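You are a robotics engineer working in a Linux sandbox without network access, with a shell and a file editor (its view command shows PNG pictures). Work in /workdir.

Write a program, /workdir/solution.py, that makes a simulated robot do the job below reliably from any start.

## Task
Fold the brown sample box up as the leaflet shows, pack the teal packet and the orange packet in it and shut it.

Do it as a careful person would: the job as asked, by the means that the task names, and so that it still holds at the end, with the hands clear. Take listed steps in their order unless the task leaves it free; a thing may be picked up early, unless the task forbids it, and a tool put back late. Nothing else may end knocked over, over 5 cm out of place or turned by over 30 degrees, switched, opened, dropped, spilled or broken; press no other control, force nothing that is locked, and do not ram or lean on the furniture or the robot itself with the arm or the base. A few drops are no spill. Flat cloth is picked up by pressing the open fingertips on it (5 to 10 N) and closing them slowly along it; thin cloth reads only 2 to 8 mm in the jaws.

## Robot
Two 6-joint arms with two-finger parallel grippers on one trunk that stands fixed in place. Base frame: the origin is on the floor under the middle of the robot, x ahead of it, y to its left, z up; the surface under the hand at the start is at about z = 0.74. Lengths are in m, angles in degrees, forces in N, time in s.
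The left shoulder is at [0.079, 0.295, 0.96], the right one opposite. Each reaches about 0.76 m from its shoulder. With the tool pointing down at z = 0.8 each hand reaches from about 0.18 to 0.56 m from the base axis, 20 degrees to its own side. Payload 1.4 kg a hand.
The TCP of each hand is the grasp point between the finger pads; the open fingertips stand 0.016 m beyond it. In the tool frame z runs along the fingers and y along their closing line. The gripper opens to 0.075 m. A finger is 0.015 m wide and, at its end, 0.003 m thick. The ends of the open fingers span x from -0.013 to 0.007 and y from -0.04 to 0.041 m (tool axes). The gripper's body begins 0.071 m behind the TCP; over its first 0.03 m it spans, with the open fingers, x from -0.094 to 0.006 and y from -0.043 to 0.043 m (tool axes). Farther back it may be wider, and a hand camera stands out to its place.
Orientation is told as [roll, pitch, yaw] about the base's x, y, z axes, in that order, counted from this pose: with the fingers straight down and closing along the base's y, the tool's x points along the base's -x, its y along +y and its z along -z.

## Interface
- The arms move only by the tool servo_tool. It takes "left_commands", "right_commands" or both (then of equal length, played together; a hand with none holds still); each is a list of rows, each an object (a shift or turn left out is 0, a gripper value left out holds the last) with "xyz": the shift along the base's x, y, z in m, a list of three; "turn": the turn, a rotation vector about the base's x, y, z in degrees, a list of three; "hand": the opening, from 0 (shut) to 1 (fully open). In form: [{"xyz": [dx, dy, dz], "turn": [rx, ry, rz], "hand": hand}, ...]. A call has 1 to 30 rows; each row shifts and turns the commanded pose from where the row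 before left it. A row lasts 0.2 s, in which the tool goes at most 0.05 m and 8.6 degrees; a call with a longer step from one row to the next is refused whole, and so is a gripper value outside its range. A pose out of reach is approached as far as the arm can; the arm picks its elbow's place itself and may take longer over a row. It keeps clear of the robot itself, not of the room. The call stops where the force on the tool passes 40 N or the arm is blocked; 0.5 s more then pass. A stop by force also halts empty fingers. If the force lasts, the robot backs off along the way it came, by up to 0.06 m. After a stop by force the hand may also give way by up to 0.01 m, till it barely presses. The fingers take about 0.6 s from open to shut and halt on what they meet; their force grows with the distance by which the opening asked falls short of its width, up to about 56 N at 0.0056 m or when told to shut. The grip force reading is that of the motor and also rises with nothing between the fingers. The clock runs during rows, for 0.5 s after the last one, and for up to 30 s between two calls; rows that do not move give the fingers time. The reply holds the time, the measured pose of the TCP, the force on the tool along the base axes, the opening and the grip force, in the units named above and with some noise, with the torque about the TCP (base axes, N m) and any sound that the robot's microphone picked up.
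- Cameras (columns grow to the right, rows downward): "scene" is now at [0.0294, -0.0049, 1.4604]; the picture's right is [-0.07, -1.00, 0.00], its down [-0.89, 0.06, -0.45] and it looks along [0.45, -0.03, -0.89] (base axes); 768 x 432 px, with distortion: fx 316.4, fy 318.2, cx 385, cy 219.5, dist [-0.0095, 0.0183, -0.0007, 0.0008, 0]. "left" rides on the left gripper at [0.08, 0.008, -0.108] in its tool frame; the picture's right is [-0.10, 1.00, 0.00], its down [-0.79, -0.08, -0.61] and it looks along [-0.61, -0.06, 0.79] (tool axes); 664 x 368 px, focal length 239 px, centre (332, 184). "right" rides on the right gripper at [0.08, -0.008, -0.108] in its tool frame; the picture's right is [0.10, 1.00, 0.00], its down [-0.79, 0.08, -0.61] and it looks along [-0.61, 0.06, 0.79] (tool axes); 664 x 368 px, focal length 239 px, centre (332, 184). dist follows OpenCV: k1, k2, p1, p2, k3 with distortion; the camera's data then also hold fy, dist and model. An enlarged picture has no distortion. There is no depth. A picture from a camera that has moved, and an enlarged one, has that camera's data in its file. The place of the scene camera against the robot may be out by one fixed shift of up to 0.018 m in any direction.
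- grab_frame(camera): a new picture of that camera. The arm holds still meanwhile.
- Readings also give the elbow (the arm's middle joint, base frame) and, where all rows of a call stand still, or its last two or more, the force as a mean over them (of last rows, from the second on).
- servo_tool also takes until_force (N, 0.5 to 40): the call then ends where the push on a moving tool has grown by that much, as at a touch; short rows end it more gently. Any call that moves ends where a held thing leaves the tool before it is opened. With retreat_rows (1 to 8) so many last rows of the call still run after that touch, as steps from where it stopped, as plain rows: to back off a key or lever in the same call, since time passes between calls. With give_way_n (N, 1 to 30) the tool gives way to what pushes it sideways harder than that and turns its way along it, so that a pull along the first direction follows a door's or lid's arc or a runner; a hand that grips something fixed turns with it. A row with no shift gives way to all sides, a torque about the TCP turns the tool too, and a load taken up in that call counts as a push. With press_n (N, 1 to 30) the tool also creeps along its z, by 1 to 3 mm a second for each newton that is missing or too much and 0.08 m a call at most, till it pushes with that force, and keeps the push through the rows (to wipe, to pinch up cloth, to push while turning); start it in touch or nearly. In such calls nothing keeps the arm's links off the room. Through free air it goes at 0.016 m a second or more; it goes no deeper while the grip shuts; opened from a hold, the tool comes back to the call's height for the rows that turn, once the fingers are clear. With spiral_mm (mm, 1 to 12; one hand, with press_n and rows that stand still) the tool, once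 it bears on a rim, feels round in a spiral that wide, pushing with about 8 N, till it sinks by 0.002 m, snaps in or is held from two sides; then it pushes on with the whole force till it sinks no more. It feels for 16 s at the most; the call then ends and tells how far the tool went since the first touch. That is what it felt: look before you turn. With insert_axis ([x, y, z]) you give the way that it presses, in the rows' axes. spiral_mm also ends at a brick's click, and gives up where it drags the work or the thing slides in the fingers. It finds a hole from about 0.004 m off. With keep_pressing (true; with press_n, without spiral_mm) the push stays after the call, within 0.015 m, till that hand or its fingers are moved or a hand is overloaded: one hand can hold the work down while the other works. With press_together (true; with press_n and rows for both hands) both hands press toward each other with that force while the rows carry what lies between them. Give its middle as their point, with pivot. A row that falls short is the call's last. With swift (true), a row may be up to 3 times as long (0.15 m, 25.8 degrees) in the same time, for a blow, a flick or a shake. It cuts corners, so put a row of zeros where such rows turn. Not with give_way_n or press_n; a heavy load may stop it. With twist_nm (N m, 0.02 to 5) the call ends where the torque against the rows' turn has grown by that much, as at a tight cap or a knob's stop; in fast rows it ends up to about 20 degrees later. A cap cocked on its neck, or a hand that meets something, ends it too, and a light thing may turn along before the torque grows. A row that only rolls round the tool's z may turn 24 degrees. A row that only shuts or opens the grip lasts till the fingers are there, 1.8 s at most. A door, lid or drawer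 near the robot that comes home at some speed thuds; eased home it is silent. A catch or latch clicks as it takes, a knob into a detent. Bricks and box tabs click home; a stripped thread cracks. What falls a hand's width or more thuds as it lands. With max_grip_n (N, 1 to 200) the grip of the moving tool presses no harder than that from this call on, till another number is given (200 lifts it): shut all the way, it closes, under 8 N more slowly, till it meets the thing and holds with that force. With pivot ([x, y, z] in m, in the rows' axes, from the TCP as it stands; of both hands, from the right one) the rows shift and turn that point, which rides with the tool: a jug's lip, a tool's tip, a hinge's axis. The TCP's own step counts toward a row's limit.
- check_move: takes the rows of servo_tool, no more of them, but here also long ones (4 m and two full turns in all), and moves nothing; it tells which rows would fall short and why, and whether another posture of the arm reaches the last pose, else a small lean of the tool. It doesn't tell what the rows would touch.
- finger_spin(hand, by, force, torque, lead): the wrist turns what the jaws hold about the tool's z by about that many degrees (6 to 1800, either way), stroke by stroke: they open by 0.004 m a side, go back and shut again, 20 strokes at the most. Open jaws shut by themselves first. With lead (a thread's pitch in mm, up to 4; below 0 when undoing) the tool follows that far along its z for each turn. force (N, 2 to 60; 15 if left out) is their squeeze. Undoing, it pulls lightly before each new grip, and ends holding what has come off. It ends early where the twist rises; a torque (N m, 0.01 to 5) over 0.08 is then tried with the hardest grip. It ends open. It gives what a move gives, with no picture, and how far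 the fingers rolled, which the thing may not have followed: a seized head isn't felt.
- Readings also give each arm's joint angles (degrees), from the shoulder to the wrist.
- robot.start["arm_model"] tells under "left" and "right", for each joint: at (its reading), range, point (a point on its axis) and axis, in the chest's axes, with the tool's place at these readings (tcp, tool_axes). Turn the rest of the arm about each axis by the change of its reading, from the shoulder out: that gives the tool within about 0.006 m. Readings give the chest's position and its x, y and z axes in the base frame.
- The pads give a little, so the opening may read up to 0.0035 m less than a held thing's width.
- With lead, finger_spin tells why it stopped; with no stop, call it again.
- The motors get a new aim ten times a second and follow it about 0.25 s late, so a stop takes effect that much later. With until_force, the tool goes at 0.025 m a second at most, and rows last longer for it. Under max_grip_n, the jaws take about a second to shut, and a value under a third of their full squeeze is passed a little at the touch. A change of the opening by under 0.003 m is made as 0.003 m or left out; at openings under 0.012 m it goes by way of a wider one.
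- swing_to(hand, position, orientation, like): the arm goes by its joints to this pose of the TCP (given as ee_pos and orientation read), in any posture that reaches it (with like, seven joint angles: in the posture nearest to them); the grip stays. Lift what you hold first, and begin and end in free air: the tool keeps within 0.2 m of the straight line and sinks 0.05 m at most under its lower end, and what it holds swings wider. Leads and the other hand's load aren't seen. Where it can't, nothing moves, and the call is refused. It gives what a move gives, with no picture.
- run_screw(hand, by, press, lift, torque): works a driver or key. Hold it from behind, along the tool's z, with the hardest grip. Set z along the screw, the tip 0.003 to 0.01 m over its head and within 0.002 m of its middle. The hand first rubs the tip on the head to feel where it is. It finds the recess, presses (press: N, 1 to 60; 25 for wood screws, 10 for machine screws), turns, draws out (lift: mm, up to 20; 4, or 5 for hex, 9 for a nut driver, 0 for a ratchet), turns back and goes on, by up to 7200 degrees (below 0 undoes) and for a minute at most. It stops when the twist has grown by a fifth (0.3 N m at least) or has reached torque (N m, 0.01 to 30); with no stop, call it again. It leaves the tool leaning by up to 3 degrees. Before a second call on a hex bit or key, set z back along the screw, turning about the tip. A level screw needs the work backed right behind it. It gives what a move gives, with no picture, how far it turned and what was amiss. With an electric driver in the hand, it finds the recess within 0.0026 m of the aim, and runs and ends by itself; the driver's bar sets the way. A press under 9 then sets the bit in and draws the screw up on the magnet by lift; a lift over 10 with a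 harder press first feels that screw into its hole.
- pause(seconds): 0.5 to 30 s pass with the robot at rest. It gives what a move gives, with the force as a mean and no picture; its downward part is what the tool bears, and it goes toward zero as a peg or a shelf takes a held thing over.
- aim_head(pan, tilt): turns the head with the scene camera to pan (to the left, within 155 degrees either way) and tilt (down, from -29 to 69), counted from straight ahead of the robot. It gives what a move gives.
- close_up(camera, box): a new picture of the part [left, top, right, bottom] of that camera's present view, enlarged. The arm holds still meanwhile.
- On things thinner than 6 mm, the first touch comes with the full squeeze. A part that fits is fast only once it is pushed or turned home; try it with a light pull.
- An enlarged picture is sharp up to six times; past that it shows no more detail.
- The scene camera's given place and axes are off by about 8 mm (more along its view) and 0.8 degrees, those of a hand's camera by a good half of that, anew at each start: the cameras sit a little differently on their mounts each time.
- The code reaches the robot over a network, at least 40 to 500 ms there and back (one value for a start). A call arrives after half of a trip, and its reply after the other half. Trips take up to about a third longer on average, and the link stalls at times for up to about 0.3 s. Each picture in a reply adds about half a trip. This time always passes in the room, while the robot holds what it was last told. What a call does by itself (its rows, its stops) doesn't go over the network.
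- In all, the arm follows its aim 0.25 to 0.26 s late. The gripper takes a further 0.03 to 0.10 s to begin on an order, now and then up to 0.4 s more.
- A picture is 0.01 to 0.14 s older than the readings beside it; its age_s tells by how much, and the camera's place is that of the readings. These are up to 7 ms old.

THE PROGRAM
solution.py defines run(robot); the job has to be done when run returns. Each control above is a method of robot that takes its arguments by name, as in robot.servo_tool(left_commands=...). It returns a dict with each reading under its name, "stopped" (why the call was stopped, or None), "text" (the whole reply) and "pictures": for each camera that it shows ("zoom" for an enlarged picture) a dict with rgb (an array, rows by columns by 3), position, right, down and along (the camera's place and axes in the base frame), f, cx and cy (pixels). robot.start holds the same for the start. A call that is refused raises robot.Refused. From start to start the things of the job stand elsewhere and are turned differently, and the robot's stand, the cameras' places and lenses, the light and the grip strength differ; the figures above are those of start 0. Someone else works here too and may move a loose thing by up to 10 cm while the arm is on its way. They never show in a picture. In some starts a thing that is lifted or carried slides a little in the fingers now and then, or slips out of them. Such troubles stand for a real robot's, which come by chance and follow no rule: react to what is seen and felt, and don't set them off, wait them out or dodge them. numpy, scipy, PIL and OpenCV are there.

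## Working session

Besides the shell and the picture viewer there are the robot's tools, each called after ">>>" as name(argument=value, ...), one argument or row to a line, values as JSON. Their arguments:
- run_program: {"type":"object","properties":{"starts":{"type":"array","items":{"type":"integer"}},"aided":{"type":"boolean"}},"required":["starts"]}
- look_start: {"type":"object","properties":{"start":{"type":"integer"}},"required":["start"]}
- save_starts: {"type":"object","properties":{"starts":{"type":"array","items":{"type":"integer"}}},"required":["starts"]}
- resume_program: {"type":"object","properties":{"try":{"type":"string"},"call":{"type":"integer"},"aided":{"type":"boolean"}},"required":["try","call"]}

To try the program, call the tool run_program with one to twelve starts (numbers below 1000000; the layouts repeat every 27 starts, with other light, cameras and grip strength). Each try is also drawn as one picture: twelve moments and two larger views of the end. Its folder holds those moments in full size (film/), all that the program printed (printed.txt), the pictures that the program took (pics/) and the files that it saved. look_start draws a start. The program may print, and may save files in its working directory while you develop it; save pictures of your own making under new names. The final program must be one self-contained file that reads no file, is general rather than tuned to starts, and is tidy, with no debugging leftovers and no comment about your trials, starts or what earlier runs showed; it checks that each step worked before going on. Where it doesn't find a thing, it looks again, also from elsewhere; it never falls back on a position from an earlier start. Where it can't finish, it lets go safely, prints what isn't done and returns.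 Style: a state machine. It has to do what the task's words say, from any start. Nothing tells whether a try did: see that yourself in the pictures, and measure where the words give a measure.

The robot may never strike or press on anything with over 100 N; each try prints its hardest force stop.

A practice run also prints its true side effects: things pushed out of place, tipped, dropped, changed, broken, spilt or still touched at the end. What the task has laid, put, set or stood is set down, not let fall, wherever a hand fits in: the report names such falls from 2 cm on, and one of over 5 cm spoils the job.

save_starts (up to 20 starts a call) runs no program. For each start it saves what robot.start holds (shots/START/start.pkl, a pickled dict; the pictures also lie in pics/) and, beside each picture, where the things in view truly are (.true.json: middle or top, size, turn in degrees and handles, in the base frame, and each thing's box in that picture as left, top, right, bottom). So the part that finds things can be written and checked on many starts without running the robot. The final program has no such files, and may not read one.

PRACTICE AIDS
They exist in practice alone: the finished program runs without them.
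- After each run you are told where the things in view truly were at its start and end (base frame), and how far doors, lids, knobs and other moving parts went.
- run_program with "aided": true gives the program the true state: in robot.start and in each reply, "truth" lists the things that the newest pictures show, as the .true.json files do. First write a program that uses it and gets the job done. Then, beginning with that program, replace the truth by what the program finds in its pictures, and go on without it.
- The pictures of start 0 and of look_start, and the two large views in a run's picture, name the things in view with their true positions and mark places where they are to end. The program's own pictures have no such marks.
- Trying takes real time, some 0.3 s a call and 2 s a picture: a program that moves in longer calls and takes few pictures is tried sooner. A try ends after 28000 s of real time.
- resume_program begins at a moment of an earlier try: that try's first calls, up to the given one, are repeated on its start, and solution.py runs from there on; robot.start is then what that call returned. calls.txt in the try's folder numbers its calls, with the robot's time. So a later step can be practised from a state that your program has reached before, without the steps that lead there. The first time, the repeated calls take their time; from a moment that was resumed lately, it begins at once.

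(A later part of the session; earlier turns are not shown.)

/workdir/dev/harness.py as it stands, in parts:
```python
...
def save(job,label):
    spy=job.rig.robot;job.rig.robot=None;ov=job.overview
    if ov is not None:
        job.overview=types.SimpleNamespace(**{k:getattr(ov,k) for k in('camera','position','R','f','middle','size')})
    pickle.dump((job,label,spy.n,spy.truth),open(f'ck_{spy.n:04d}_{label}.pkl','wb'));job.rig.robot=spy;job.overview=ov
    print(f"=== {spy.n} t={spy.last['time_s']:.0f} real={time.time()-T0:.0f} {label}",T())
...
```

```bash
cd /workdir && cat > dev/endmont.py <<'EOF'
import sys, glob, os, re
from PIL import Image, ImageDraw
run = sys.argv[1]
dirs = sorted(glob.glob(f'runs/{run}_start*'), key=lambda d: int(d.split('start')[1]))
def zooms(d):
    return sorted(glob.glob(d + '/pics/*_zoom.png'), key=lambda p: int(os.path.basename(p).split('_')[0]))
def mont(paths, labels, out, w=420):
    ims = [Image.open(p).convert('RGB') for p in paths]
    ims = [im.resize((w, int(im.height * w / im.width))) for im in ims]
    h = max(im.height for im in ims)
    cols = 4
    rows = (len(ims) + cols - 1) // cols
    M = Image.new('RGB', (cols * w, rows * h))
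    for i, (im, l) in enumerate(zip(ims, labels)):
        ImageDraw.Draw(im).text((4, 4), l, fill=(255, 255, 0))
        M.paste(im, ((i % cols) * w, (i // cols) * h))
    M.save(out)
mont([zooms(d)[-1] for d in dirs], [d.split('/')[1] for d in dirs], f'/tmp/end_{run}.png')
EOF
python3 dev/endmont.py 098; grep -n "def shut\|def pack\|def check\|def finish\|STATES\|def run" solution.py
```

```text
918:def packet_mask(view, colour, glare=0):
2331:    def pack(self):
2480:    def shut(self):
2529:        def check(lid, flap):
2570:    def finish(self):
2643:def run(robot):
```

View /tmp/end_098.png

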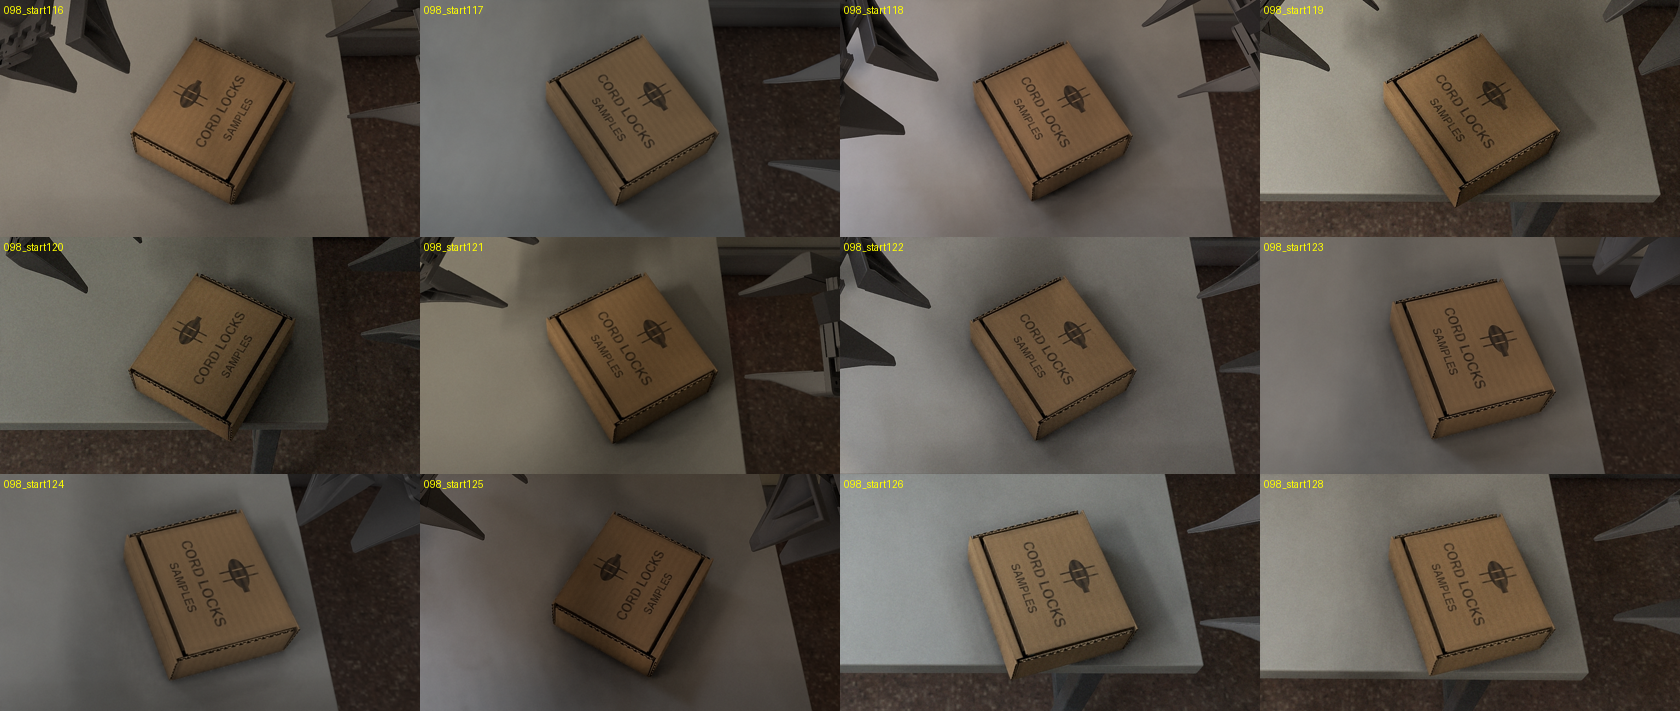

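```bash
cd /workdir && cat > dev/packmont.py <<'EOF'
import sys, glob, os
import numpy as np, cv2
from PIL import Image, ImageDraw
run = sys.argv[1]
dirs = sorted(glob.glob(f'runs/{run}_start*'), key=lambda d: int(d.split('start')[1]))
def zooms(d):
    return sorted(glob.glob(d + '/pics/*_zoom.png'), key=lambda p: int(os.path.basename(p).split('_')[0]))
def counts(p):
    im = np.array(Image.open(p).convert('RGB'))
    hsv = cv2.cvtColor(cv2.GaussianBlur(im, (5, 5), 0), cv2.COLOR_RGB2HSV).astype(int)
    h, s, v = hsv[..., 0], hsv[..., 1], hsv[..., 2]
    teal = ((h > 75) & (h < 98) & (s > 110) & (v > 20)).sum()
    orange = ((h > 3) & (h < 16) & (s > 215) & (v > 60)).sum()
    return teal, orange
out = []
for d in dirs:
    zs = zooms(d)[-22:]
    cs = [counts(p) for p in zs]
    good = [i for i, c in enumerate(cs) if c[0] > 500 and c[1] > 300]
    i = good[-1] if good else 0
    out.append((zs[i], d.split('/')[1] + ' ' + os.path.basename(zs[i])))
w = 420
ims = [Image.open(p).convert('RGB') for p, _ in out]
ims = [im.resize((w, int(im.height * w / im.width))) for im in ims]
h = max(im.height for im in ims)
M = Image.new('RGB', (4 * w, ((len(ims) + 3) // 4) * h))
for i, (im, (_, l)) in enumerate(zip(ims, out)):
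    ImageDraw.Draw(im).text((4, 4), l, fill=(255, 255, 0))
    M.paste(im, ((i % 4) * w, (i // 4) * h))
M.save(f'/tmp/pack_{run}.png')
EOF
python3 dev/packmont.py 098
```

```text
(no output)
```

View /tmp/pack_098.png

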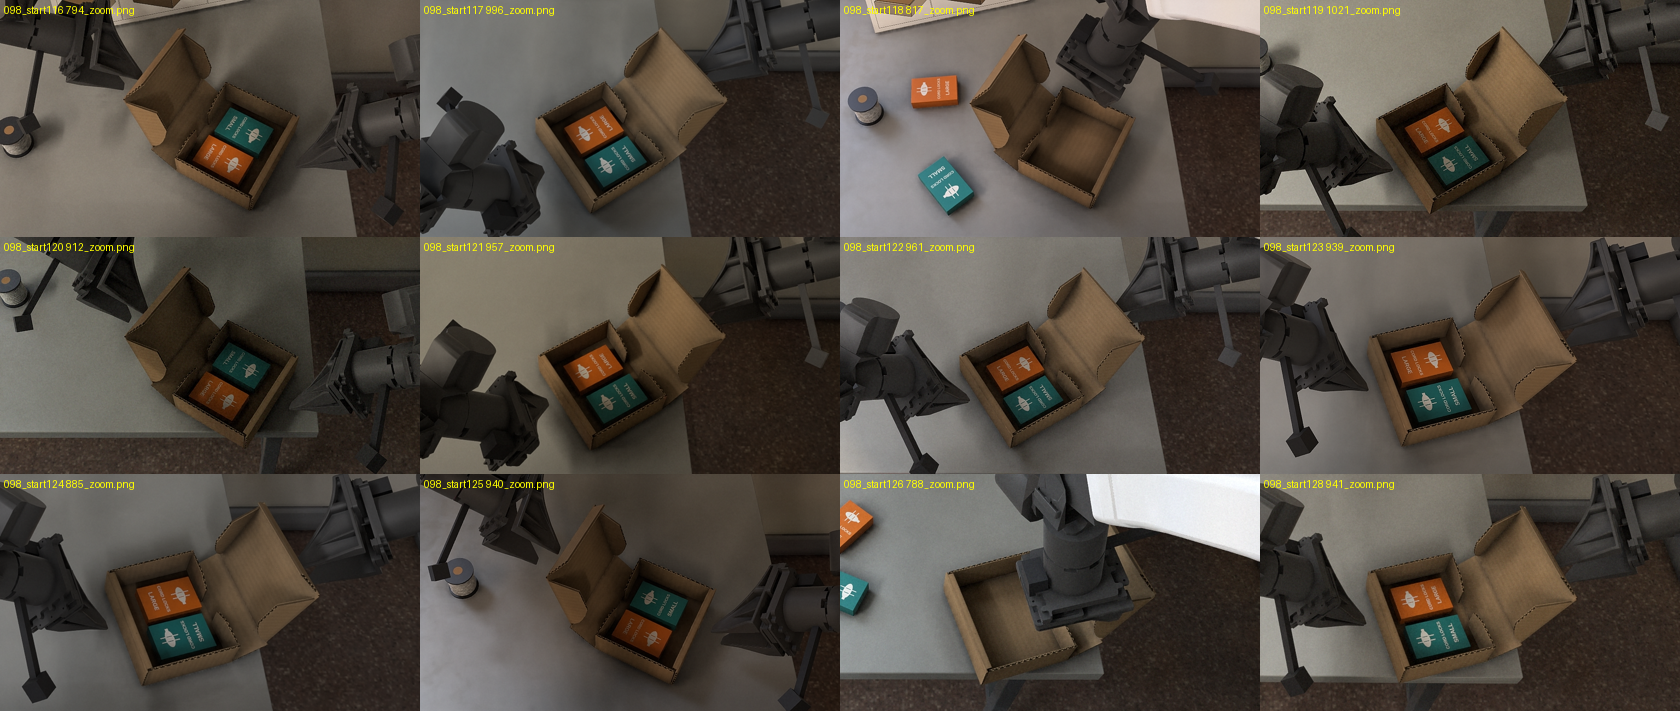

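```bash
cd /workdir && python3 - <<'EOF'
import glob, os
from PIL import Image, ImageDraw
ims=[]
for s in (118,126):
    zs=sorted(glob.glob(f'runs/098_start{s}/pics/*_zoom.png'), key=lambda p:int(os.path.basename(p).split('_')[0]))
    for p in zs[-12:-4]:
        im=Image.open(p).convert('RGB'); im=im.resize((400,int(im.height*400/im.width)))
        ImageDraw.Draw(im).text((4,4),f'{s} '+os.path.basename(p),fill=(255,255,0)); ims.append(im)
h=max(i.height for i in ims)
M=Image.new('RGB',(1600,4*h))
for i,im in enumerate(ims): M.paste(im,((i%4)*400,(i//4)*h))
M.save('/tmp/two.png')
EOF
```

```text
(no output)
```

View /tmp/two.png

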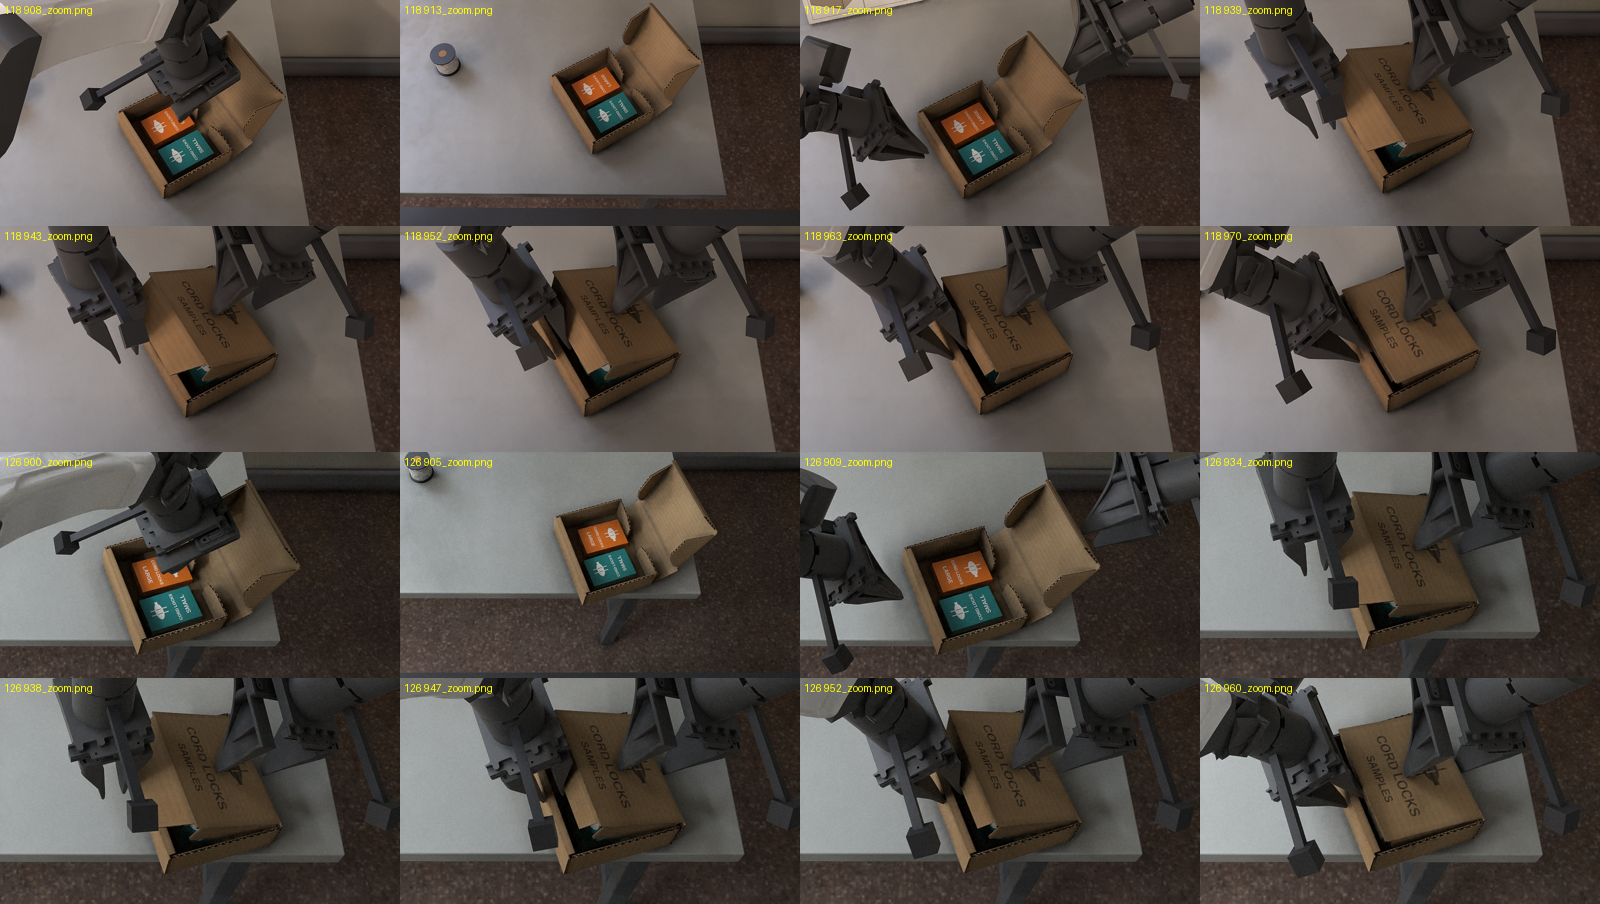

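>>> run_program(
  starts=[129,130,133,135,136,137,138,139,140,154,158,161],
)

```text
start 129: the program ran to its end; ended at 2411 s after 1119 calls; force stops 0; side effects: none; picture: runs/099_start129/film.png
truly, at the start (base frame, m): brown sample box middle [0.409, -0.045, 0.741], turned -108.0 degrees; teal packet middle [0.386, 0.17, 0.749], turned 86.0 degrees; brown sample box inside top [0.411, -0.045, 0.743], turned -108.0 degrees; orange packet middle [0.535, 0.22, 0.749], turned -158.0 degrees; blue shorts middle [0.544, 0.58, 0.773], its own corners (two of the hem, then the upper outer ends) [[0.499, 0.591, 0.741], [0.507, 0.462, 0.741], [0.612, 0.462, 0.746], [0.637, 0.611, 0.742]], the middle of its top edge [0.564, 0.505, 0.741], 18% lying open; spool of white cord middle [0.5, 0.31, 0.763], turned 180.0 degrees; brown sample box right back ear middle [0.461, -0.162, 0.741], turned to 0.0 degrees (shut 90.0, open 0.0); brown sample box right side middle [0.38, -0.136, 0.741], turned to -0.0 degrees (shut 90.0, open 0.0); brown sample box right lid wing middle [0.544, -0.177, 0.741], turned to 0.0 degrees (shut 90.0, open 0.0); brown sample box right front ear middle [0.297, -0.109, 0.741], turned to -0.0 degrees (shut 90.0, open 0.0)
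truly, at the end (base frame, m): brown sample box middle [0.291, 0.032, 0.741], turned -170.0 degrees; teal packet middle [0.261, 0.018, 0.752], turned 11.0 degrees; brown sample box inside top [0.291, 0.03, 0.743], turned -170.0 degrees; orange packet middle [0.32, 0.027, 0.752], turned -168.0 degrees; blue shorts middle [0.544, 0.58, 0.773], its own corners (two of the hem, then the upper outer ends) [[0.499, 0.591, 0.741], [0.507, 0.462, 0.741], [0.612, 0.462, 0.746], [0.637, 0.611, 0.742]], the middle of its top edge [0.564, 0.505, 0.741], 18% lying open; spool of white cord middle [0.5, 0.31, 0.763], turned 180.0 degrees; brown sample box wall top middle [0.28, 0.09, 0.79], turned to 80.9 degrees (shut 90.0, open 0.0)
truly, parts that move: brown sample box right back ear turns from 90 (shut) to 0 (open) degrees: 0 at the start, -13.3 to 152.1 on the way, 90.8 at the end; brown sample box right side turns from 90 (shut) to 0 (open) degrees: -0 at the start, -0 to 142.7 on the way, 90.7 at the end; brown sample box right lid wing turns from 90 (shut) to 0 (open) degrees: 0 at the start, 0 to 172 on the way, 103.2 at the end; brown sample box right front ear turns from 90 (shut) to 0 (open) degrees: -0 at the start, -13 to 150.1 on the way, 89.6 at the end; brown sample box front wall turns from 90 (shut) to 0 (open) degrees: -0 at the start, -0 to 90.7 on the way, 89.5 at the end; brown sample box wall top turns from 90 (shut) to 0 (open) degrees: -0 at the start, -0 to 98.5 on the way, 80.9 at the end; brown sample box left front ear turns from 90 (shut) to 0 (open) degrees: -0 at the start, -33.7 to 157 on the way, 89.9 at the end; brown sample box left side turns from 90 (shut) to 0 (open) degrees: -0 at the start, -0 to 149.8 on the way, 88.6 at the end
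shut: the lid has not come down far enough
square_wing: there is no way to fold the wing- flat
square_wing: there is no way to fold the wing- flat
square_wing: there is no way to fold the wing- flat
square_wing: there is no way to fold the wing- flat
square_wing: there is no way to fold the wing- flat
square_wing: there is no way to fold the wing- flat
square_wing: there is no way to fold the wing- flat
square_wing: there is no way to fold the wing- flat
square_wing: there is no way to fold the wing- flat
square_wing: there is no way to fold the wing- flat
Not done: square wing, shut, press home

start 130: the program ran to its end; ended at 1850 s after 977 calls; force stops 0; side effects: none; picture: runs/099_start130/film.png
truly, at the start (base frame, m): brown sample box middle [0.385, -0.028, 0.741], turned -97.0 degrees; teal packet middle [0.303, 0.211, 0.749], turned 120.0 degrees; brown sample box inside top [0.387, -0.028, 0.743], turned -97.0 degrees; orange packet middle [0.445, 0.185, 0.749], turned 98.0 degrees; brown sample box right front ear middle [0.286, -0.111, 0.741], turned to -0.0 degrees (shut 90.0, open 0.0); brown sample box right side middle [0.372, -0.123, 0.741], turned to -0.0 degrees (shut 90.0, open 0.0); brown sample box front wall middle [0.3, -0.017, 0.741], turned to -0.0 degrees (shut 90.0, open 0.0); brown sample box wall top middle [0.273, -0.013, 0.741], turned to -0.0 degrees (shut 90.0, open 0.0); brown sample box inner wall middle [0.246, -0.01, 0.741], turned to 0.0 degrees (shut 90.0, open 0.0); brown sample box left front ear middle [0.311, 0.078, 0.741], turned to -0.0 degrees (shut 90.0, open 0.0); brown sample box left side middle [0.397, 0.067, 0.741], turned to -0.0 degrees (shut 90.0, open 0.0); spool of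 white cord middle [0.45, 0.31, 0.763], turned -180.0 degrees; brown sample box right back ear middle [0.457, -0.134, 0.741], turned to 0.0 degrees (shut 90.0, open 0.0); brown sample box back wall middle [0.47, -0.039, 0.741], turned to -0.0 degrees (shut 90.0, open 0.0); brown sample box left back ear middle [0.482, 0.056, 0.741], turned to 0.0 degrees (shut 90.0, open 0.0); brown sample box right lid wing middle [0.541, -0.134, 0.741], turned to 0.0 degrees (shut 90.0, open 0.0)
truly, at the end (base frame, m): brown sample box middle [0.383, -0.087, 0.741], turned -147.0 degrees; blue shorts middle [0.494, 0.581, 0.773], its own corners (two of the hem, then the upper outer ends) [[0.448, 0.591, 0.741], [0.457, 0.462, 0.741], [0.561, 0.463, 0.746], [0.587, 0.611, 0.742]], the middle of its top edge [0.514, 0.505, 0.741], 18% lying open; spool of white cord middle [0.45, 0.31, 0.763], turned -180.0 degrees; brown sample box right back ear middle [0.378, -0.16, 0.765], turned to 89.6 degrees (shut 90.0, open 0.0); brown sample box right lid wing middle [0.332, -0.125, 0.773], turned to 99.5 degrees (shut 90.0, open 0.0); brown sample box right side middle [0.323, -0.125, 0.766], turned to 90.6 degrees (shut 90.0, open 0.0)
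truly, parts that move: brown sample box right front ear turns from 90 (shut) to 0 (open) degrees: -0 at the start, -13.6 to 150.8 on the way, 89.6 at the end; brown sample box right side turns from 90 (shut) to 0 (open) degrees: -0 at the start, -0 to 142.9 on the way, 90.6 at the end; brown sample box front wall turns from 90 (shut) to 0 (open) degrees: -0 at the start, -0 to 90.8 on the way, 89.5 at the end; brown sample box wall top turns from 90 (shut) to 0 (open) degrees: -0 at the start, -0 to 98.5 on the way, 81.5 at the end; brown sample box inner wall turns from 90 (shut) to 0 (open) degrees: 0 at the start, 0 to 110.1 on the way, 97.5 at the end; brown sample box left front ear turns from 90 (shut) to 0 (open) degrees: -0 at the start, -30.6 to 157.3 on the way, 89.6 at the end; brown sample box left side turns from 90 (shut) to 0 (open) degrees: -0 at the start, -0 to 149.1 on the way, 89.3 at the end; brown sample box right back ear turns from 90 (shut) to 0 (open) degrees: 0 at the start, -13.8 to 153.6 on the way, 89.6 at the end

start 133: the program ran to its end; ended at 1984 s after 944 calls; force stops 0; side effects: none; picture: runs/099_start133/film.png
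truly, at the start (base frame, m): brown sample box middle [0.315, 0.0, 0.741], turned -102.0 degrees; teal packet middle [0.275, 0.318, 0.749], turned -82.0 degrees; brown sample box inside top [0.316, 0.0, 0.743], turned -102.0 degrees; orange packet middle [0.517, 0.184, 0.749], turned 17.0 degrees; brown sample box front wall middle [0.231, 0.018, 0.741], turned to -0.0 degrees (shut 90.0, open 0.0); brown sample box wall top middle [0.204, 0.024, 0.741], turned to -0.0 degrees (shut 90.0, open 0.0); brown sample box right side middle [0.295, -0.093, 0.741], turned to -0.0 degrees (shut 90.0, open 0.0); brown sample box right front ear middle [0.209, -0.075, 0.741], turned to -0.0 degrees (shut 90.0, open 0.0); brown sample box inner wall middle [0.177, 0.03, 0.741], turned to -0.0 degrees (shut 90.0, open 0.0); brown sample box left side middle [0.334, 0.094, 0.741], turned to -0.0 degrees (shut 90.0, open 0.0); brown sample box left front ear middle [0.249, 0.112, 0.741], turned to -0.0 degrees (shut 90.0, open 0.0); brown sample box back wall middle [0.398, -0.017, 0.741], turned to -0.0 degrees (shut 90.0, open 0.0); brown sample box right back ear middle [0.378, -0.111, 0.741], turned to 0.0 degrees (shut 90.0, open 0.0); brown sample box left back ear middle [0.418, 0.076, 0.741], turned to 0.0 degrees (shut 90.0, open 0.0); spool of white cord middle [0.4, 0.36, 0.763], turned 180.0 degrees; brown sample box lid middle [0.477, -0.034, 0.741], turned to -0.0 degrees (shut 90.0, open 0.0)
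truly, at the end (base frame, m): brown sample box middle [0.377, -0.008, 0.741], turned -30.0 degrees; spool of white cord middle [0.4, 0.36, 0.763], turned 180.0 degrees; blue shorts middle [0.444, 0.631, 0.773], its own corners (two of the hem, then the upper outer ends) [[0.399, 0.641, 0.741], [0.407, 0.512, 0.741], [0.512, 0.512, 0.746], [0.537, 0.661, 0.742]], the middle of its top edge [0.464, 0.555, 0.741], 18% lying open
truly, parts that move: brown sample box front wall turns from 90 (shut) to 0 (open) degrees: -0 at the start, -0 to 90.7 on the way, 89.5 at the end; brown sample box wall top turns from 90 (shut) to 0 (open) degrees: -0 at the start, -0 to 98.3 on the way, 80 at the end; brown sample box right side turns from 90 (shut) to 0 (open) degrees: -0 at the start, -0 to 142.7 on the way, 89.2 at the end; brown sample box right front ear turns from 90 (shut) to 0 (open) degrees: -0 at the start, -13.1 to 149.8 on the way, 89.6 at the end; brown sample box inner wall turns from 90 (shut) to 0 (open) degrees: -0 at the start, -0 to 110.8 on the way, 99 at the end; brown sample box left side turns from 90 (shut) to 0 (open) degrees: -0 at the start, -0 to 149.6 on the way, 89.3 at the end; brown sample box left front ear turns from 90 (shut) to 0 (open) degrees: -0 at the start, -33.1 to 157.7 on the way, 89.6 at the end; brown sample box back wall turns from 90 (shut) to 0 (open) degrees: -0 at the start, -0.8 to 90.5 on the way, 87.4 at the end

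start 135: the program ran to its end; ended at 2024 s after 1047 calls; force stops 0; side effects: none; picture: runs/099_start135/film.png
truly, at the start (base frame, m): brown sample box middle [0.386, -0.034, 0.741], turned -114.0 degrees; teal packet middle [0.317, 0.179, 0.749], turned -1.0 degrees; brown sample box inside top [0.388, -0.035, 0.743], turned -114.0 degrees; orange packet middle [0.532, 0.175, 0.749], turned -48.0 degrees; spool of white cord middle [0.45, 0.31, 0.763], turned 180.0 degrees; brown sample box left front ear middle [0.345, 0.088, 0.741], turned to -0.0 degrees (shut 90.0, open 0.0); brown sample box right front ear middle [0.268, -0.086, 0.741], turned to -0.0 degrees (shut 90.0, open 0.0); brown sample box right side middle [0.348, -0.122, 0.741], turned to -0.0 degrees (shut 90.0, open 0.0); brown sample box front wall middle [0.308, 0.0, 0.741], turned to -0.0 degrees (shut 90.0, open 0.0); brown sample box wall top middle [0.283, 0.011, 0.741], turned to -0.0 degrees (shut 90.0, open 0.0); brown sample box inner wall middle [0.258, 0.022, 0.741], turned to 0.0 degrees (shut 90.0, open 0.0); brown sample box left side middle [0.425, 0.053, 0.741], turned to -0.0 degrees (shut 90.0, open 0.0); brown sample box right back ear middle [0.426, -0.156, 0.741], turned to 0.0 degrees (shut 90.0, open 0.0); brown sample box back wall middle [0.465, -0.069, 0.741], turned to -0.0 degrees (shut 90.0, open 0.0); brown sample box left back ear middle [0.503, 0.019, 0.741], turned to 0.0 degrees (shut 90.0, open 0.0); brown sample box right lid wing middle [0.507, -0.18, 0.741], turned to 0.0 degrees (shut 90.0, open 0.0)
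truly, at the end (base frame, m): brown sample box middle [0.441, -0.013, 0.741], turned -20.0 degrees; blue shorts middle [0.494, 0.58, 0.773], its own corners (two of the hem, then the upper outer ends) [[0.449, 0.591, 0.741], [0.457, 0.462, 0.741], [0.562, 0.462, 0.746], [0.587, 0.611, 0.742]], the middle of its top edge [0.514, 0.505, 0.741], 18% lying open; spool of white cord middle [0.45, 0.31, 0.763], turned 180.0 degrees
truly, parts that move: brown sample box left front ear turns from 90 (shut) to 0 (open) degrees: -0 at the start, -38.3 to 156.5 on the way, 89.6 at the end; brown sample box right front ear turns from 90 (shut) to 0 (open) degrees: -0 at the start, -10.1 to 151.4 on the way, 89.6 at the end; brown sample box right side turns from 90 (shut) to 0 (open) degrees: -0 at the start, -0 to 141.3 on the way, 90.2 at the end; brown sample box front wall turns from 90 (shut) to 0 (open) degrees: -0 at the start, -0.1 to 91 on the way, 89.5 at the end; brown sample box wall top turns from 90 (shut) to 0 (open) degrees: -0 at the start, -0 to 98.4 on the way, 82.6 at the end; brown sample box inner wall turns from 90 (shut) to 0 (open) degrees: 0 at the start, 0 to 109.9 on the way, 96.6 at the end; brown sample box left side turns from 90 (shut) to 0 (open) degrees: -0 at the start, -0 to 150.9 on the way, 90.8 at the end; brown sample box right back ear turns from 90 (shut) to 0 (open) degrees: 0 at the start, -10.3 to 153.3 on the way, 89.4 at the end
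shut: the lid has sprung open
shut: the lid has sprung open

start 136: the program ran to its end; ended at 1929 s after 1047 calls; force stops 0; side effects: none; picture: runs/099_start136/film.png
truly, at the start (base frame, m): brown sample box middle [0.345, -0.058, 0.741], turned -70.0 degrees; teal packet middle [0.31, 0.196, 0.749], turned 116.0 degrees; brown sample box inside top [0.346, -0.057, 0.743], turned -70.0 degrees; orange packet middle [0.488, 0.175, 0.749], turned -108.0 degrees; spool of white cord middle [0.4, 0.26, 0.763], turned 180.0 degrees; brown sample box front wall middle [0.264, -0.087, 0.741], turned to -0.0 degrees (shut 90.0, open 0.0); brown sample box right side middle [0.377, -0.148, 0.741], turned to -0.0 degrees (shut 90.0, open 0.0); brown sample box wall top middle [0.238, -0.096, 0.741], turned to -0.0 degrees (shut 90.0, open 0.0); brown sample box left side middle [0.312, 0.032, 0.741], turned to -0.0 degrees (shut 90.0, open 0.0); brown sample box right front ear middle [0.295, -0.177, 0.741], turned to -0.0 degrees (shut 90.0, open 0.0); brown sample box back wall middle [0.425, -0.028, 0.741], turned to -0.0 degrees (shut 90.0, open 0.0); brown sample box inner wall middle [0.213, -0.105, 0.741], turned to 0.0 degrees (shut 90.0, open 0.0); brown sample box left front ear middle [0.23, 0.002, 0.741], turned to -0.0 degrees (shut 90.0, open 0.0); brown sample box right back ear middle [0.457, -0.118, 0.741], turned to 0.0 degrees (shut 90.0, open 0.0); brown sample box left back ear middle [0.392, 0.061, 0.741], turned to 0.0 degrees (shut 90.0, open 0.0); brown sample box left lid wing middle [0.475, 0.079, 0.741], turned to 0.0 degrees (shut 90.0, open 0.0)
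truly, at the end (base frame, m): brown sample box middle [0.378, -0.109, 0.741], turned -151.0 degrees; blue shorts middle [0.444, 0.531, 0.773], its own corners (two of the hem, then the upper outer ends) [[0.398, 0.541, 0.741], [0.407, 0.412, 0.741], [0.512, 0.412, 0.746], [0.537, 0.561, 0.742]], the middle of its top edge [0.464, 0.455, 0.741], 18% lying open; spool of white cord middle [0.4, 0.26, 0.763], turned 180.0 degrees; brown sample box right back ear middle [0.368, -0.182, 0.765], turned to 89.5 degrees (shut 90.0, open 0.0); brown sample box right lid wing middle [0.325, -0.143, 0.773], turned to 101.9 degrees (shut 90.0, open 0.0); brown sample box right side middle [0.316, -0.143, 0.766], turned to 91.1 degrees (shut 90.0, open 0.0); brown sample box back wall middle [0.409, -0.164, 0.766], turned to 87.4 degrees (shut 90.0, open 0.0); brown sample box lid middle [0.382, -0.115, 0.79], turned to 91.9 degrees (shut 90.0, open 0.0)
truly, parts that move: brown sample box front wall turns from 90 (shut) to 0 (open) degrees: -0 at the start, -0 to 90.6 on the way, 89.5 at the end; brown sample box right side turns from 90 (shut) to 0 (open) degrees: -0 at the start, -0 to 149.7 on the way, 91.1 at the end; brown sample box wall top turns from 90 (shut) to 0 (open) degrees: -0 at the start, -0 to 97.8 on the way, 82.1 at the end; brown sample box left side turns from 90 (shut) to 0 (open) degrees: -0 at the start, -0 to 144.5 on the way, 89.1 at the end; brown sample box right front ear turns from 90 (shut) to 0 (open) degrees: -0 at the start, -33.5 to 152 on the way, 89.6 at the end; brown sample box back wall turns from 90 (shut) to 0 (open) degrees: -0 at the start, -1.5 to 90.5 on the way, 87.4 at the end; brown sample box inner wall turns from 90 (shut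) to 0 (open) degrees: 0 at the start, 0 to 110.1 on the way, 96.9 at the end; brown sample box left front ear turns from 90 (shut) to 0 (open) degrees: -0 at the start, -18.2 to 157.6 on the way, 89.6 at the end

start 137: the program ran to its end; ended at 1941 s after 980 calls; force stops 0; side effects: none; picture: runs/099_start137/film.png
truly, at the start (base frame, m): brown sample box middle [0.452, -0.204, 0.741], turned -88.0 degrees; teal packet middle [0.411, 0.045, 0.749], turned -56.0 degrees; brown sample box inside top [0.453, -0.204, 0.743], turned -88.0 degrees; orange packet middle [0.56, -0.015, 0.749], turned 22.0 degrees; spool of white cord middle [0.55, 0.16, 0.763], turned 180.0 degrees; brown sample box left front ear middle [0.361, -0.112, 0.741], turned to -0.0 degrees (shut 90.0, open 0.0); brown sample box left side middle [0.448, -0.108, 0.741], turned to -0.0 degrees (shut 90.0, open 0.0); brown sample box left back ear middle [0.533, -0.105, 0.741], turned to 0.0 degrees (shut 90.0, open 0.0); brown sample box right front ear middle [0.368, -0.303, 0.741], turned to -0.0 degrees (shut 90.0, open 0.0); brown sample box wall top middle [0.339, -0.209, 0.741], turned to -0.0 degrees (shut 90.0, open 0.0); brown sample box front wall middle [0.366, -0.207, 0.741], turned to -0.0 degrees (shut 90.0, open 0.0); brown sample box inner wall middle [0.312, -0.21, 0.741], turned to -0.0 degrees (shut 90.0, open 0.0); brown sample box right side middle [0.455, -0.3, 0.741], turned to -0.0 degrees (shut 90.0, open 0.0); brown sample box left lid wing middle [0.617, -0.113, 0.741], turned to 0.0 degrees (shut 90.0, open 0.0); brown sample box back wall middle [0.537, -0.201, 0.741], turned to -0.0 degrees (shut 90.0, open 0.0)
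truly, at the end (base frame, m): brown sample box middle [0.438, -0.195, 0.741], turned -158.0 degrees; brown sample box inside top [0.439, -0.197, 0.743], turned -158.0 degrees; brown sample box right back ear middle [0.419, -0.266, 0.765], turned to 89.5 degrees (shut 90.0, open 0.0); brown sample box right lid wing middle [0.38, -0.224, 0.77], turned to 98.8 degrees (shut 90.0, open 0.0); brown sample box right side middle [0.372, -0.222, 0.766], turned to 91.2 degrees (shut 90.0, open 0.0); brown sample box back wall middle [0.462, -0.253, 0.766], turned to 87.5 degrees (shut 90.0, open 0.0); brown sample box lid middle [0.441, -0.202, 0.788], turned to 94.2 degrees (shut 90.0, open 0.0); blue shorts middle [0.594, 0.43, 0.773], its own corners (two of the hem, then the upper outer ends) [[0.548, 0.441, 0.741], [0.557, 0.312, 0.741], [0.662, 0.312, 0.746], [0.687, 0.46, 0.742]], the middle of its top edge [0.614, 0.355, 0.741], 18% lying open; brown sample box wall top middle [0.416, -0.141, 0.79], turned to 83.3 degrees (shut 90.0, open 0.0); brown sample box lid flap middle [0.419, -0.149, 0.767], turned to 85.1 degrees (shut 90.0, open 0.0); brown sample box inner wall middle [0.418, -0.145, 0.767], turned to 96.2 degrees (shut 90.0, open 0.0); brown sample box front wall middle [0.415, -0.138, 0.766], turned to 89.5 degrees (shut 90.0, open 0.0)
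truly, parts that move: brown sample box left front ear turns from 90 (shut) to 0 (open) degrees: -0 at the start, -16.7 to 153.8 on the way, 89.6 at the end; brown sample box left side turns from 90 (shut) to 0 (open) degrees: -0 at the start, -0 to 143.9 on the way, 89.6 at the end; brown sample box left back ear turns from 90 (shut) to 0 (open) degrees: 0 at the start, -17 to 159.7 on the way, 89.7 at the end; brown sample box right front ear turns from 90 (shut) to 0 (open) degrees: -0 at the start, -38.4 to 151.3 on the way, 89.6 at the end; brown sample box wall top turns from 90 (shut) to 0 (open) degrees: -0 at the start, -0 to 98.2 on the way, 83.3 at the end; brown sample box front wall turns from 90 (shut) to 0 (open) degrees: -0 at the start, -0 to 90.6 on the way, 89.5 at the end; brown sample box inner wall turns from 90 (shut) to 0 (open) degrees: -0 at the start, -0 to 110.4 on the way, 96.2 at the end; brown sample box right side turns from 90 (shut) to 0 (open) degrees: -0 at the start, -0 to 150.9 on the way, 91.2 at the end

start 138: the program ran to its end; ended at 2133 s after 1026 calls; force stops 0; side effects: none; picture: runs/099_start138/film.png
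truly, at the start (base frame, m): brown sample box middle [0.485, -0.128, 0.741], turned -106.0 degrees; teal packet middle [0.51, 0.064, 0.749], turned 50.0 degrees; brown sample box inside top [0.487, -0.128, 0.743], turned -106.0 degrees; orange packet middle [0.336, 0.138, 0.749], turned 67.0 degrees; blue shorts middle [0.544, 0.48, 0.773], its own corners (two of the hem, then the upper outer ends) [[0.498, 0.491, 0.741], [0.507, 0.362, 0.741], [0.612, 0.362, 0.746], [0.637, 0.511, 0.742]], the middle of its top edge [0.564, 0.405, 0.741], 18% lying open; spool of white cord middle [0.5, 0.21, 0.763], turned 180.0 degrees; brown sample box right front ear middle [0.375, -0.196, 0.741], turned to -0.0 degrees (shut 90.0, open 0.0); brown sample box right side middle [0.459, -0.22, 0.741], turned to -0.0 degrees (shut 90.0, open 0.0)
truly, at the end (base frame, m): brown sample box middle [0.392, -0.048, 0.741], turned -162.0 degrees; blue shorts middle [0.544, 0.48, 0.773], its own corners (two of the hem, then the upper outer ends) [[0.498, 0.491, 0.741], [0.507, 0.362, 0.741], [0.612, 0.362, 0.746], [0.637, 0.511, 0.742]], the middle of its top edge [0.564, 0.405, 0.741], 18% lying open; spool of white cord middle [0.5, 0.21, 0.763], turned 180.0 degrees; brown sample box right back ear middle [0.367, -0.117, 0.765], turned to 89.8 degrees (shut 90.0, open 0.0)
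truly, parts that move: brown sample box right front ear turns from 90 (shut) to 0 (open) degrees: -0 at the start, -29.3 to 154.3 on the way, 89.6 at the end; brown sample box right side turns from 90 (shut) to 0 (open) degrees: -0 at the start, -0 to 148.8 on the way, 90.3 at the end; brown sample box right back ear turns from 90 (shut) to 0 (open) degrees: 0 at the start, -29.9 to 154.9 on the way, 89.8 at the end; brown sample box left side turns from 90 (shut) to 0 (open) degrees: -0 at the start, -0 to 143.4 on the way, 89.1 at the end; brown sample box left back ear turns from 90 (shut) to 0 (open) degrees: 0 at the start, -14.9 to 158 on the way, 89.6 at the end; brown sample box left front ear turns from 90 (shut) to 0 (open) degrees: -0 at the start, -14.6 to 156.3 on the way, 89.6 at the end; brown sample box back wall turns from 90 (shut) to 0 (open) degrees: -0 at the start, -1 to 90.6 on the way, 87.4 at the end; brown sample box front wall turns from 90 (shut) to 0 (open) degrees: -0 at the start, -0 to 91.1 on the way, 89.5 at the end
lay_flat: the carton has moved

start 139: the program ran to its end; ended at 1810 s after 990 calls; force stops 0; side effects: none; picture: runs/099_start139/film.png
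truly, at the start (base frame, m): brown sample box middle [0.395, -0.08, 0.741], turned 65.0 degrees; teal packet middle [0.339, 0.148, 0.749], turned -72.0 degrees; brown sample box inside top [0.393, -0.079, 0.743], turned 65.0 degrees; orange packet middle [0.447, 0.124, 0.749], turned -124.0 degrees; brown sample box left back ear middle [0.277, -0.13, 0.741], turned to 0.0 degrees (shut 90.0, open 0.0); brown sample box left side middle [0.354, -0.167, 0.741], turned to -0.0 degrees (shut 90.0, open 0.0); brown sample box right lid wing middle [0.277, 0.068, 0.741], turned to 0.0 degrees (shut 90.0, open 0.0); brown sample box back wall middle [0.317, -0.044, 0.741], turned to -0.0 degrees (shut 90.0, open 0.0); brown sample box right back ear middle [0.358, 0.043, 0.741], turned to 0.0 degrees (shut 90.0, open 0.0); brown sample box left lid wing middle [0.206, -0.085, 0.741], turned to 0.0 degrees (shut 90.0, open 0.0); brown sample box lid middle [0.244, -0.01, 0.741], turned to -0.0 degrees (shut 90.0, open 0.0); brown sample box left front ear middle [0.433, -0.204, 0.741], turned to -0.0 degrees (shut 90.0, open 0.0); brown sample box front wall middle [0.472, -0.116, 0.741], turned to -0.0 degrees (shut 90.0, open 0.0); brown sample box lid flap middle [0.175, 0.023, 0.741], turned to -0.0 degrees (shut 90.0, open 0.0); brown sample box right side middle [0.435, 0.007, 0.741], turned to -0.0 degrees (shut 90.0, open 0.0); spool of white cord middle [0.45, 0.26, 0.763], turned 180.0 degrees
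truly, at the end (base frame, m): brown sample box middle [0.418, -0.015, 0.741], turned -142.0 degrees; blue shorts middle [0.494, 0.53, 0.773], its own corners (two of the hem, then the upper outer ends) [[0.448, 0.541, 0.741], [0.457, 0.412, 0.741], [0.562, 0.412, 0.746], [0.587, 0.561, 0.742]], the middle of its top edge [0.514, 0.455, 0.741], 18% lying open; spool of white cord middle [0.45, 0.26, 0.763], turned 180.0 degrees
truly, parts that move: brown sample box left back ear turns from 90 (shut) to 0 (open) degrees: 0 at the start, -43.2 to 156.5 on the way, 89.4 at the end; brown sample box left side turns from 90 (shut) to 0 (open) degrees: -0 at the start, -0 to 152 on the way, 90.5 at the end; brown sample box right lid wing turns from 90 (shut) to 0 (open) degrees: 0 at the start, 0 to 165.9 on the way, 98.5 at the end; brown sample box back wall turns from 90 (shut) to 0 (open) degrees: -0 at the start, -0.8 to 90.5 on the way, 87.4 at the end; brown sample box right back ear turns from 90 (shut) to 0 (open) degrees: 0 at the start, -9.8 to 155 on the way, 89.4 at the end; brown sample box left lid wing turns from 90 (shut) to 0 (open) degrees: 0 at the start, 0 to 170.8 on the way, 99.1 at the end; brown sample box lid turns from 90 (shut) to 0 (open) degrees: -0 at the start, -0.2 to 92.3 on the way, 92.2 at the end; brown sample box left front ear turns from 90 (shut) to 0 (open) degrees: -0 at the start, -42.7 to 157.7 on the way, 89.6 at the end

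start 140: the program ran to its end; ended at 2018 s after 1041 calls; force stops 0; side effects: none; picture: runs/099_start140/film.png
truly, at the start (base frame, m): brown sample box middle [0.483, -0.129, 0.741], turned -102.0 degrees; teal packet middle [0.351, 0.112, 0.749], turned 103.0 degrees; brown sample box inside top [0.484, -0.13, 0.743], turned -102.0 degrees; orange packet middle [0.535, 0.099, 0.749], turned 63.0 degrees; brown sample box inner wall middle [0.346, -0.099, 0.741], turned to 0.0 degrees (shut 90.0, open 0.0); brown sample box right front ear middle [0.377, -0.204, 0.741], turned to -0.0 degrees (shut 90.0, open 0.0); brown sample box wall top middle [0.372, -0.105, 0.741], turned to -0.0 degrees (shut 90.0, open 0.0); brown sample box front wall middle [0.399, -0.111, 0.741], turned to -0.0 degrees (shut 90.0, open 0.0); brown sample box right side middle [0.462, -0.223, 0.741], turned to -0.0 degrees (shut 90.0, open 0.0); brown sample box left front ear middle [0.418, -0.017, 0.741], turned to -0.0 degrees (shut 90.0, open 0.0); blue shorts middle [0.544, 0.48, 0.773], its own corners (two of the hem, then the upper outer ends) [[0.498, 0.491, 0.741], [0.507, 0.362, 0.741], [0.612, 0.362, 0.746], [0.637, 0.511, 0.742]], the middle of its top edge [0.564, 0.405, 0.741], 18% lying open; brown sample box left side middle [0.503, -0.036, 0.741], turned to -0.0 degrees (shut 90.0, open 0.0); brown sample box right back ear middle [0.546, -0.241, 0.741], turned to 0.0 degrees (shut 90.0, open 0.0); spool of white cord middle [0.5, 0.21, 0.763], turned 180.0 degrees; brown sample box back wall middle [0.567, -0.148, 0.741], turned to -0.0 degrees (shut 90.0, open 0.0); brown sample box left back ear middle [0.586, -0.054, 0.741], turned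 to 0.0 degrees (shut 90.0, open 0.0)
truly, at the end (base frame, m): brown sample box middle [0.375, -0.079, 0.741], turned 180.0 degrees; blue shorts middle [0.544, 0.48, 0.773], its own corners (two of the hem, then the upper outer ends) [[0.498, 0.491, 0.741], [0.507, 0.362, 0.741], [0.612, 0.362, 0.746], [0.637, 0.511, 0.742]], the middle of its top edge [0.564, 0.405, 0.741], 18% lying open; spool of white cord middle [0.5, 0.21, 0.763], turned 180.0 degrees; brown sample box right back ear middle [0.33, -0.137, 0.765], turned to 89.4 degrees (shut 90.0, open 0.0); brown sample box back wall middle [0.374, -0.142, 0.766], turned to 87.4 degrees (shut 90.0, open 0.0)
truly, parts that move: brown sample box inner wall turns from 90 (shut) to 0 (open) degrees: 0 at the start, 0 to 106.4 on the way, 97.8 at the end; brown sample box right front ear turns from 90 (shut) to 0 (open) degrees: -0 at the start, -30.3 to 151.2 on the way, 89.6 at the end; brown sample box wall top turns from 90 (shut) to 0 (open) degrees: -0 at the start, -0 to 97.3 on the way, 81.4 at the end; brown sample box front wall turns from 90 (shut) to 0 (open) degrees: -0 at the start, -0 to 90.7 on the way, 89.5 at the end; brown sample box right side turns from 90 (shut) to 0 (open) degrees: -0 at the start, -0 to 149 on the way, 90.1 at the end; brown sample box left front ear turns from 90 (shut) to 0 (open) degrees: -0 at the start, -14.1 to 157 on the way, 89.6 at the end; brown sample box left side turns from 90 (shut) to 0 (open) degrees: -0 at the start, -0 to 143.2 on the way, 91.4 at the end; brown sample box right back ear turns from 90 (shut) to 0 (open) degrees: 0 at the start, -30.9 to 154.5 on the way, 89.4 at the end

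start 154: the program ran to its end; ended at 1976 s after 1052 calls; force stops 0; side effects: none; picture: runs/099_start154/film.png
truly, at the start (base frame, m): brown sample box middle [0.267, -0.008, 0.741], turned -96.0 degrees; teal packet middle [0.292, 0.202, 0.749], turned 68.0 degrees; brown sample box inside top [0.268, -0.008, 0.743], turned -96.0 degrees; orange packet middle [0.509, 0.177, 0.749], turned 118.0 degrees; spool of white cord middle [0.4, 0.26, 0.763], turned -180.0 degrees; brown sample box right side middle [0.257, -0.103, 0.741], turned to -0.0 degrees (shut 90.0, open 0.0); brown sample box back wall middle [0.352, -0.017, 0.741], turned to -0.0 degrees (shut 90.0, open 0.0); brown sample box front wall middle [0.181, 0.001, 0.741], turned to -0.0 degrees (shut 90.0, open 0.0); brown sample box right back ear middle [0.342, -0.112, 0.741], turned to 0.0 degrees (shut 90.0, open 0.0); brown sample box right front ear middle [0.17, -0.094, 0.741], turned to -0.0 degrees (shut 90.0, open 0.0); brown sample box left side middle [0.276, 0.087, 0.741], turned to -0.0 degrees (shut 90.0, open 0.0); brown sample box left back ear middle [0.361, 0.078, 0.741], turned to 0.0 degrees (shut 90.0, open 0.0); brown sample box left front ear middle [0.189, 0.096, 0.741], turned to -0.0 degrees (shut 90.0, open 0.0); brown sample box lid middle [0.432, -0.025, 0.741], turned to -0.0 degrees (shut 90.0, open 0.0); brown sample box right lid wing middle [0.426, -0.109, 0.741], turned to 0.0 degrees (shut 90.0, open 0.0); brown sample box left lid wing middle [0.443, 0.059, 0.741], turned to 0.0 degrees (shut 90.0, open 0.0)
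truly, at the end (base frame, m): brown sample box middle [0.42, 0.054, 0.741], turned -142.0 degrees; brown sample box inside top [0.421, 0.053, 0.743], turned -142.0 degrees; blue shorts middle [0.444, 0.531, 0.773], its own corners (two of the hem, then the upper outer ends) [[0.398, 0.541, 0.741], [0.407, 0.412, 0.741], [0.511, 0.413, 0.746], [0.537, 0.561, 0.742]], the middle of its top edge [0.464, 0.455, 0.741], 18% lying open; spool of white cord middle [0.4, 0.26, 0.763], turned -180.0 degrees
truly, parts that move: brown sample box right side turns from 90 (shut) to 0 (open) degrees: -0 at the start, -0 to 149.2 on the way, 91.4 at the end; brown sample box back wall turns from 90 (shut) to 0 (open) degrees: -0 at the start, -1.5 to 90.6 on the way, 87.6 at the end; brown sample box front wall turns from 90 (shut) to 0 (open) degrees: -0 at the start, -0.1 to 90.9 on the way, 89.5 at the end; brown sample box right back ear turns from 90 (shut) to 0 (open) degrees: 0 at the start, -31.5 to 155.8 on the way, 90.4 at the end; brown sample box right front ear turns from 90 (shut) to 0 (open) degrees: -0 at the start, -30.9 to 151.6 on the way, 89.6 at the end; brown sample box left side turns from 90 (shut) to 0 (open) degrees: -0 at the start, -0 to 141.9 on the way, 89.9 at the end; brown sample box left back ear turns from 90 (shut) to 0 (open) degrees: 0 at the start, -11.6 to 157.5 on the way, 90.3 at the end; brown sample box left front ear turns from 90 (shut) to 0 (open) degrees: -0 at the start, -11.3 to 158.2 on the way, 89.6 at the end

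start 158: the program ran to its end; ended at 1838 s after 987 calls; force stops 0; side effects: none; picture: runs/099_start158/film.png
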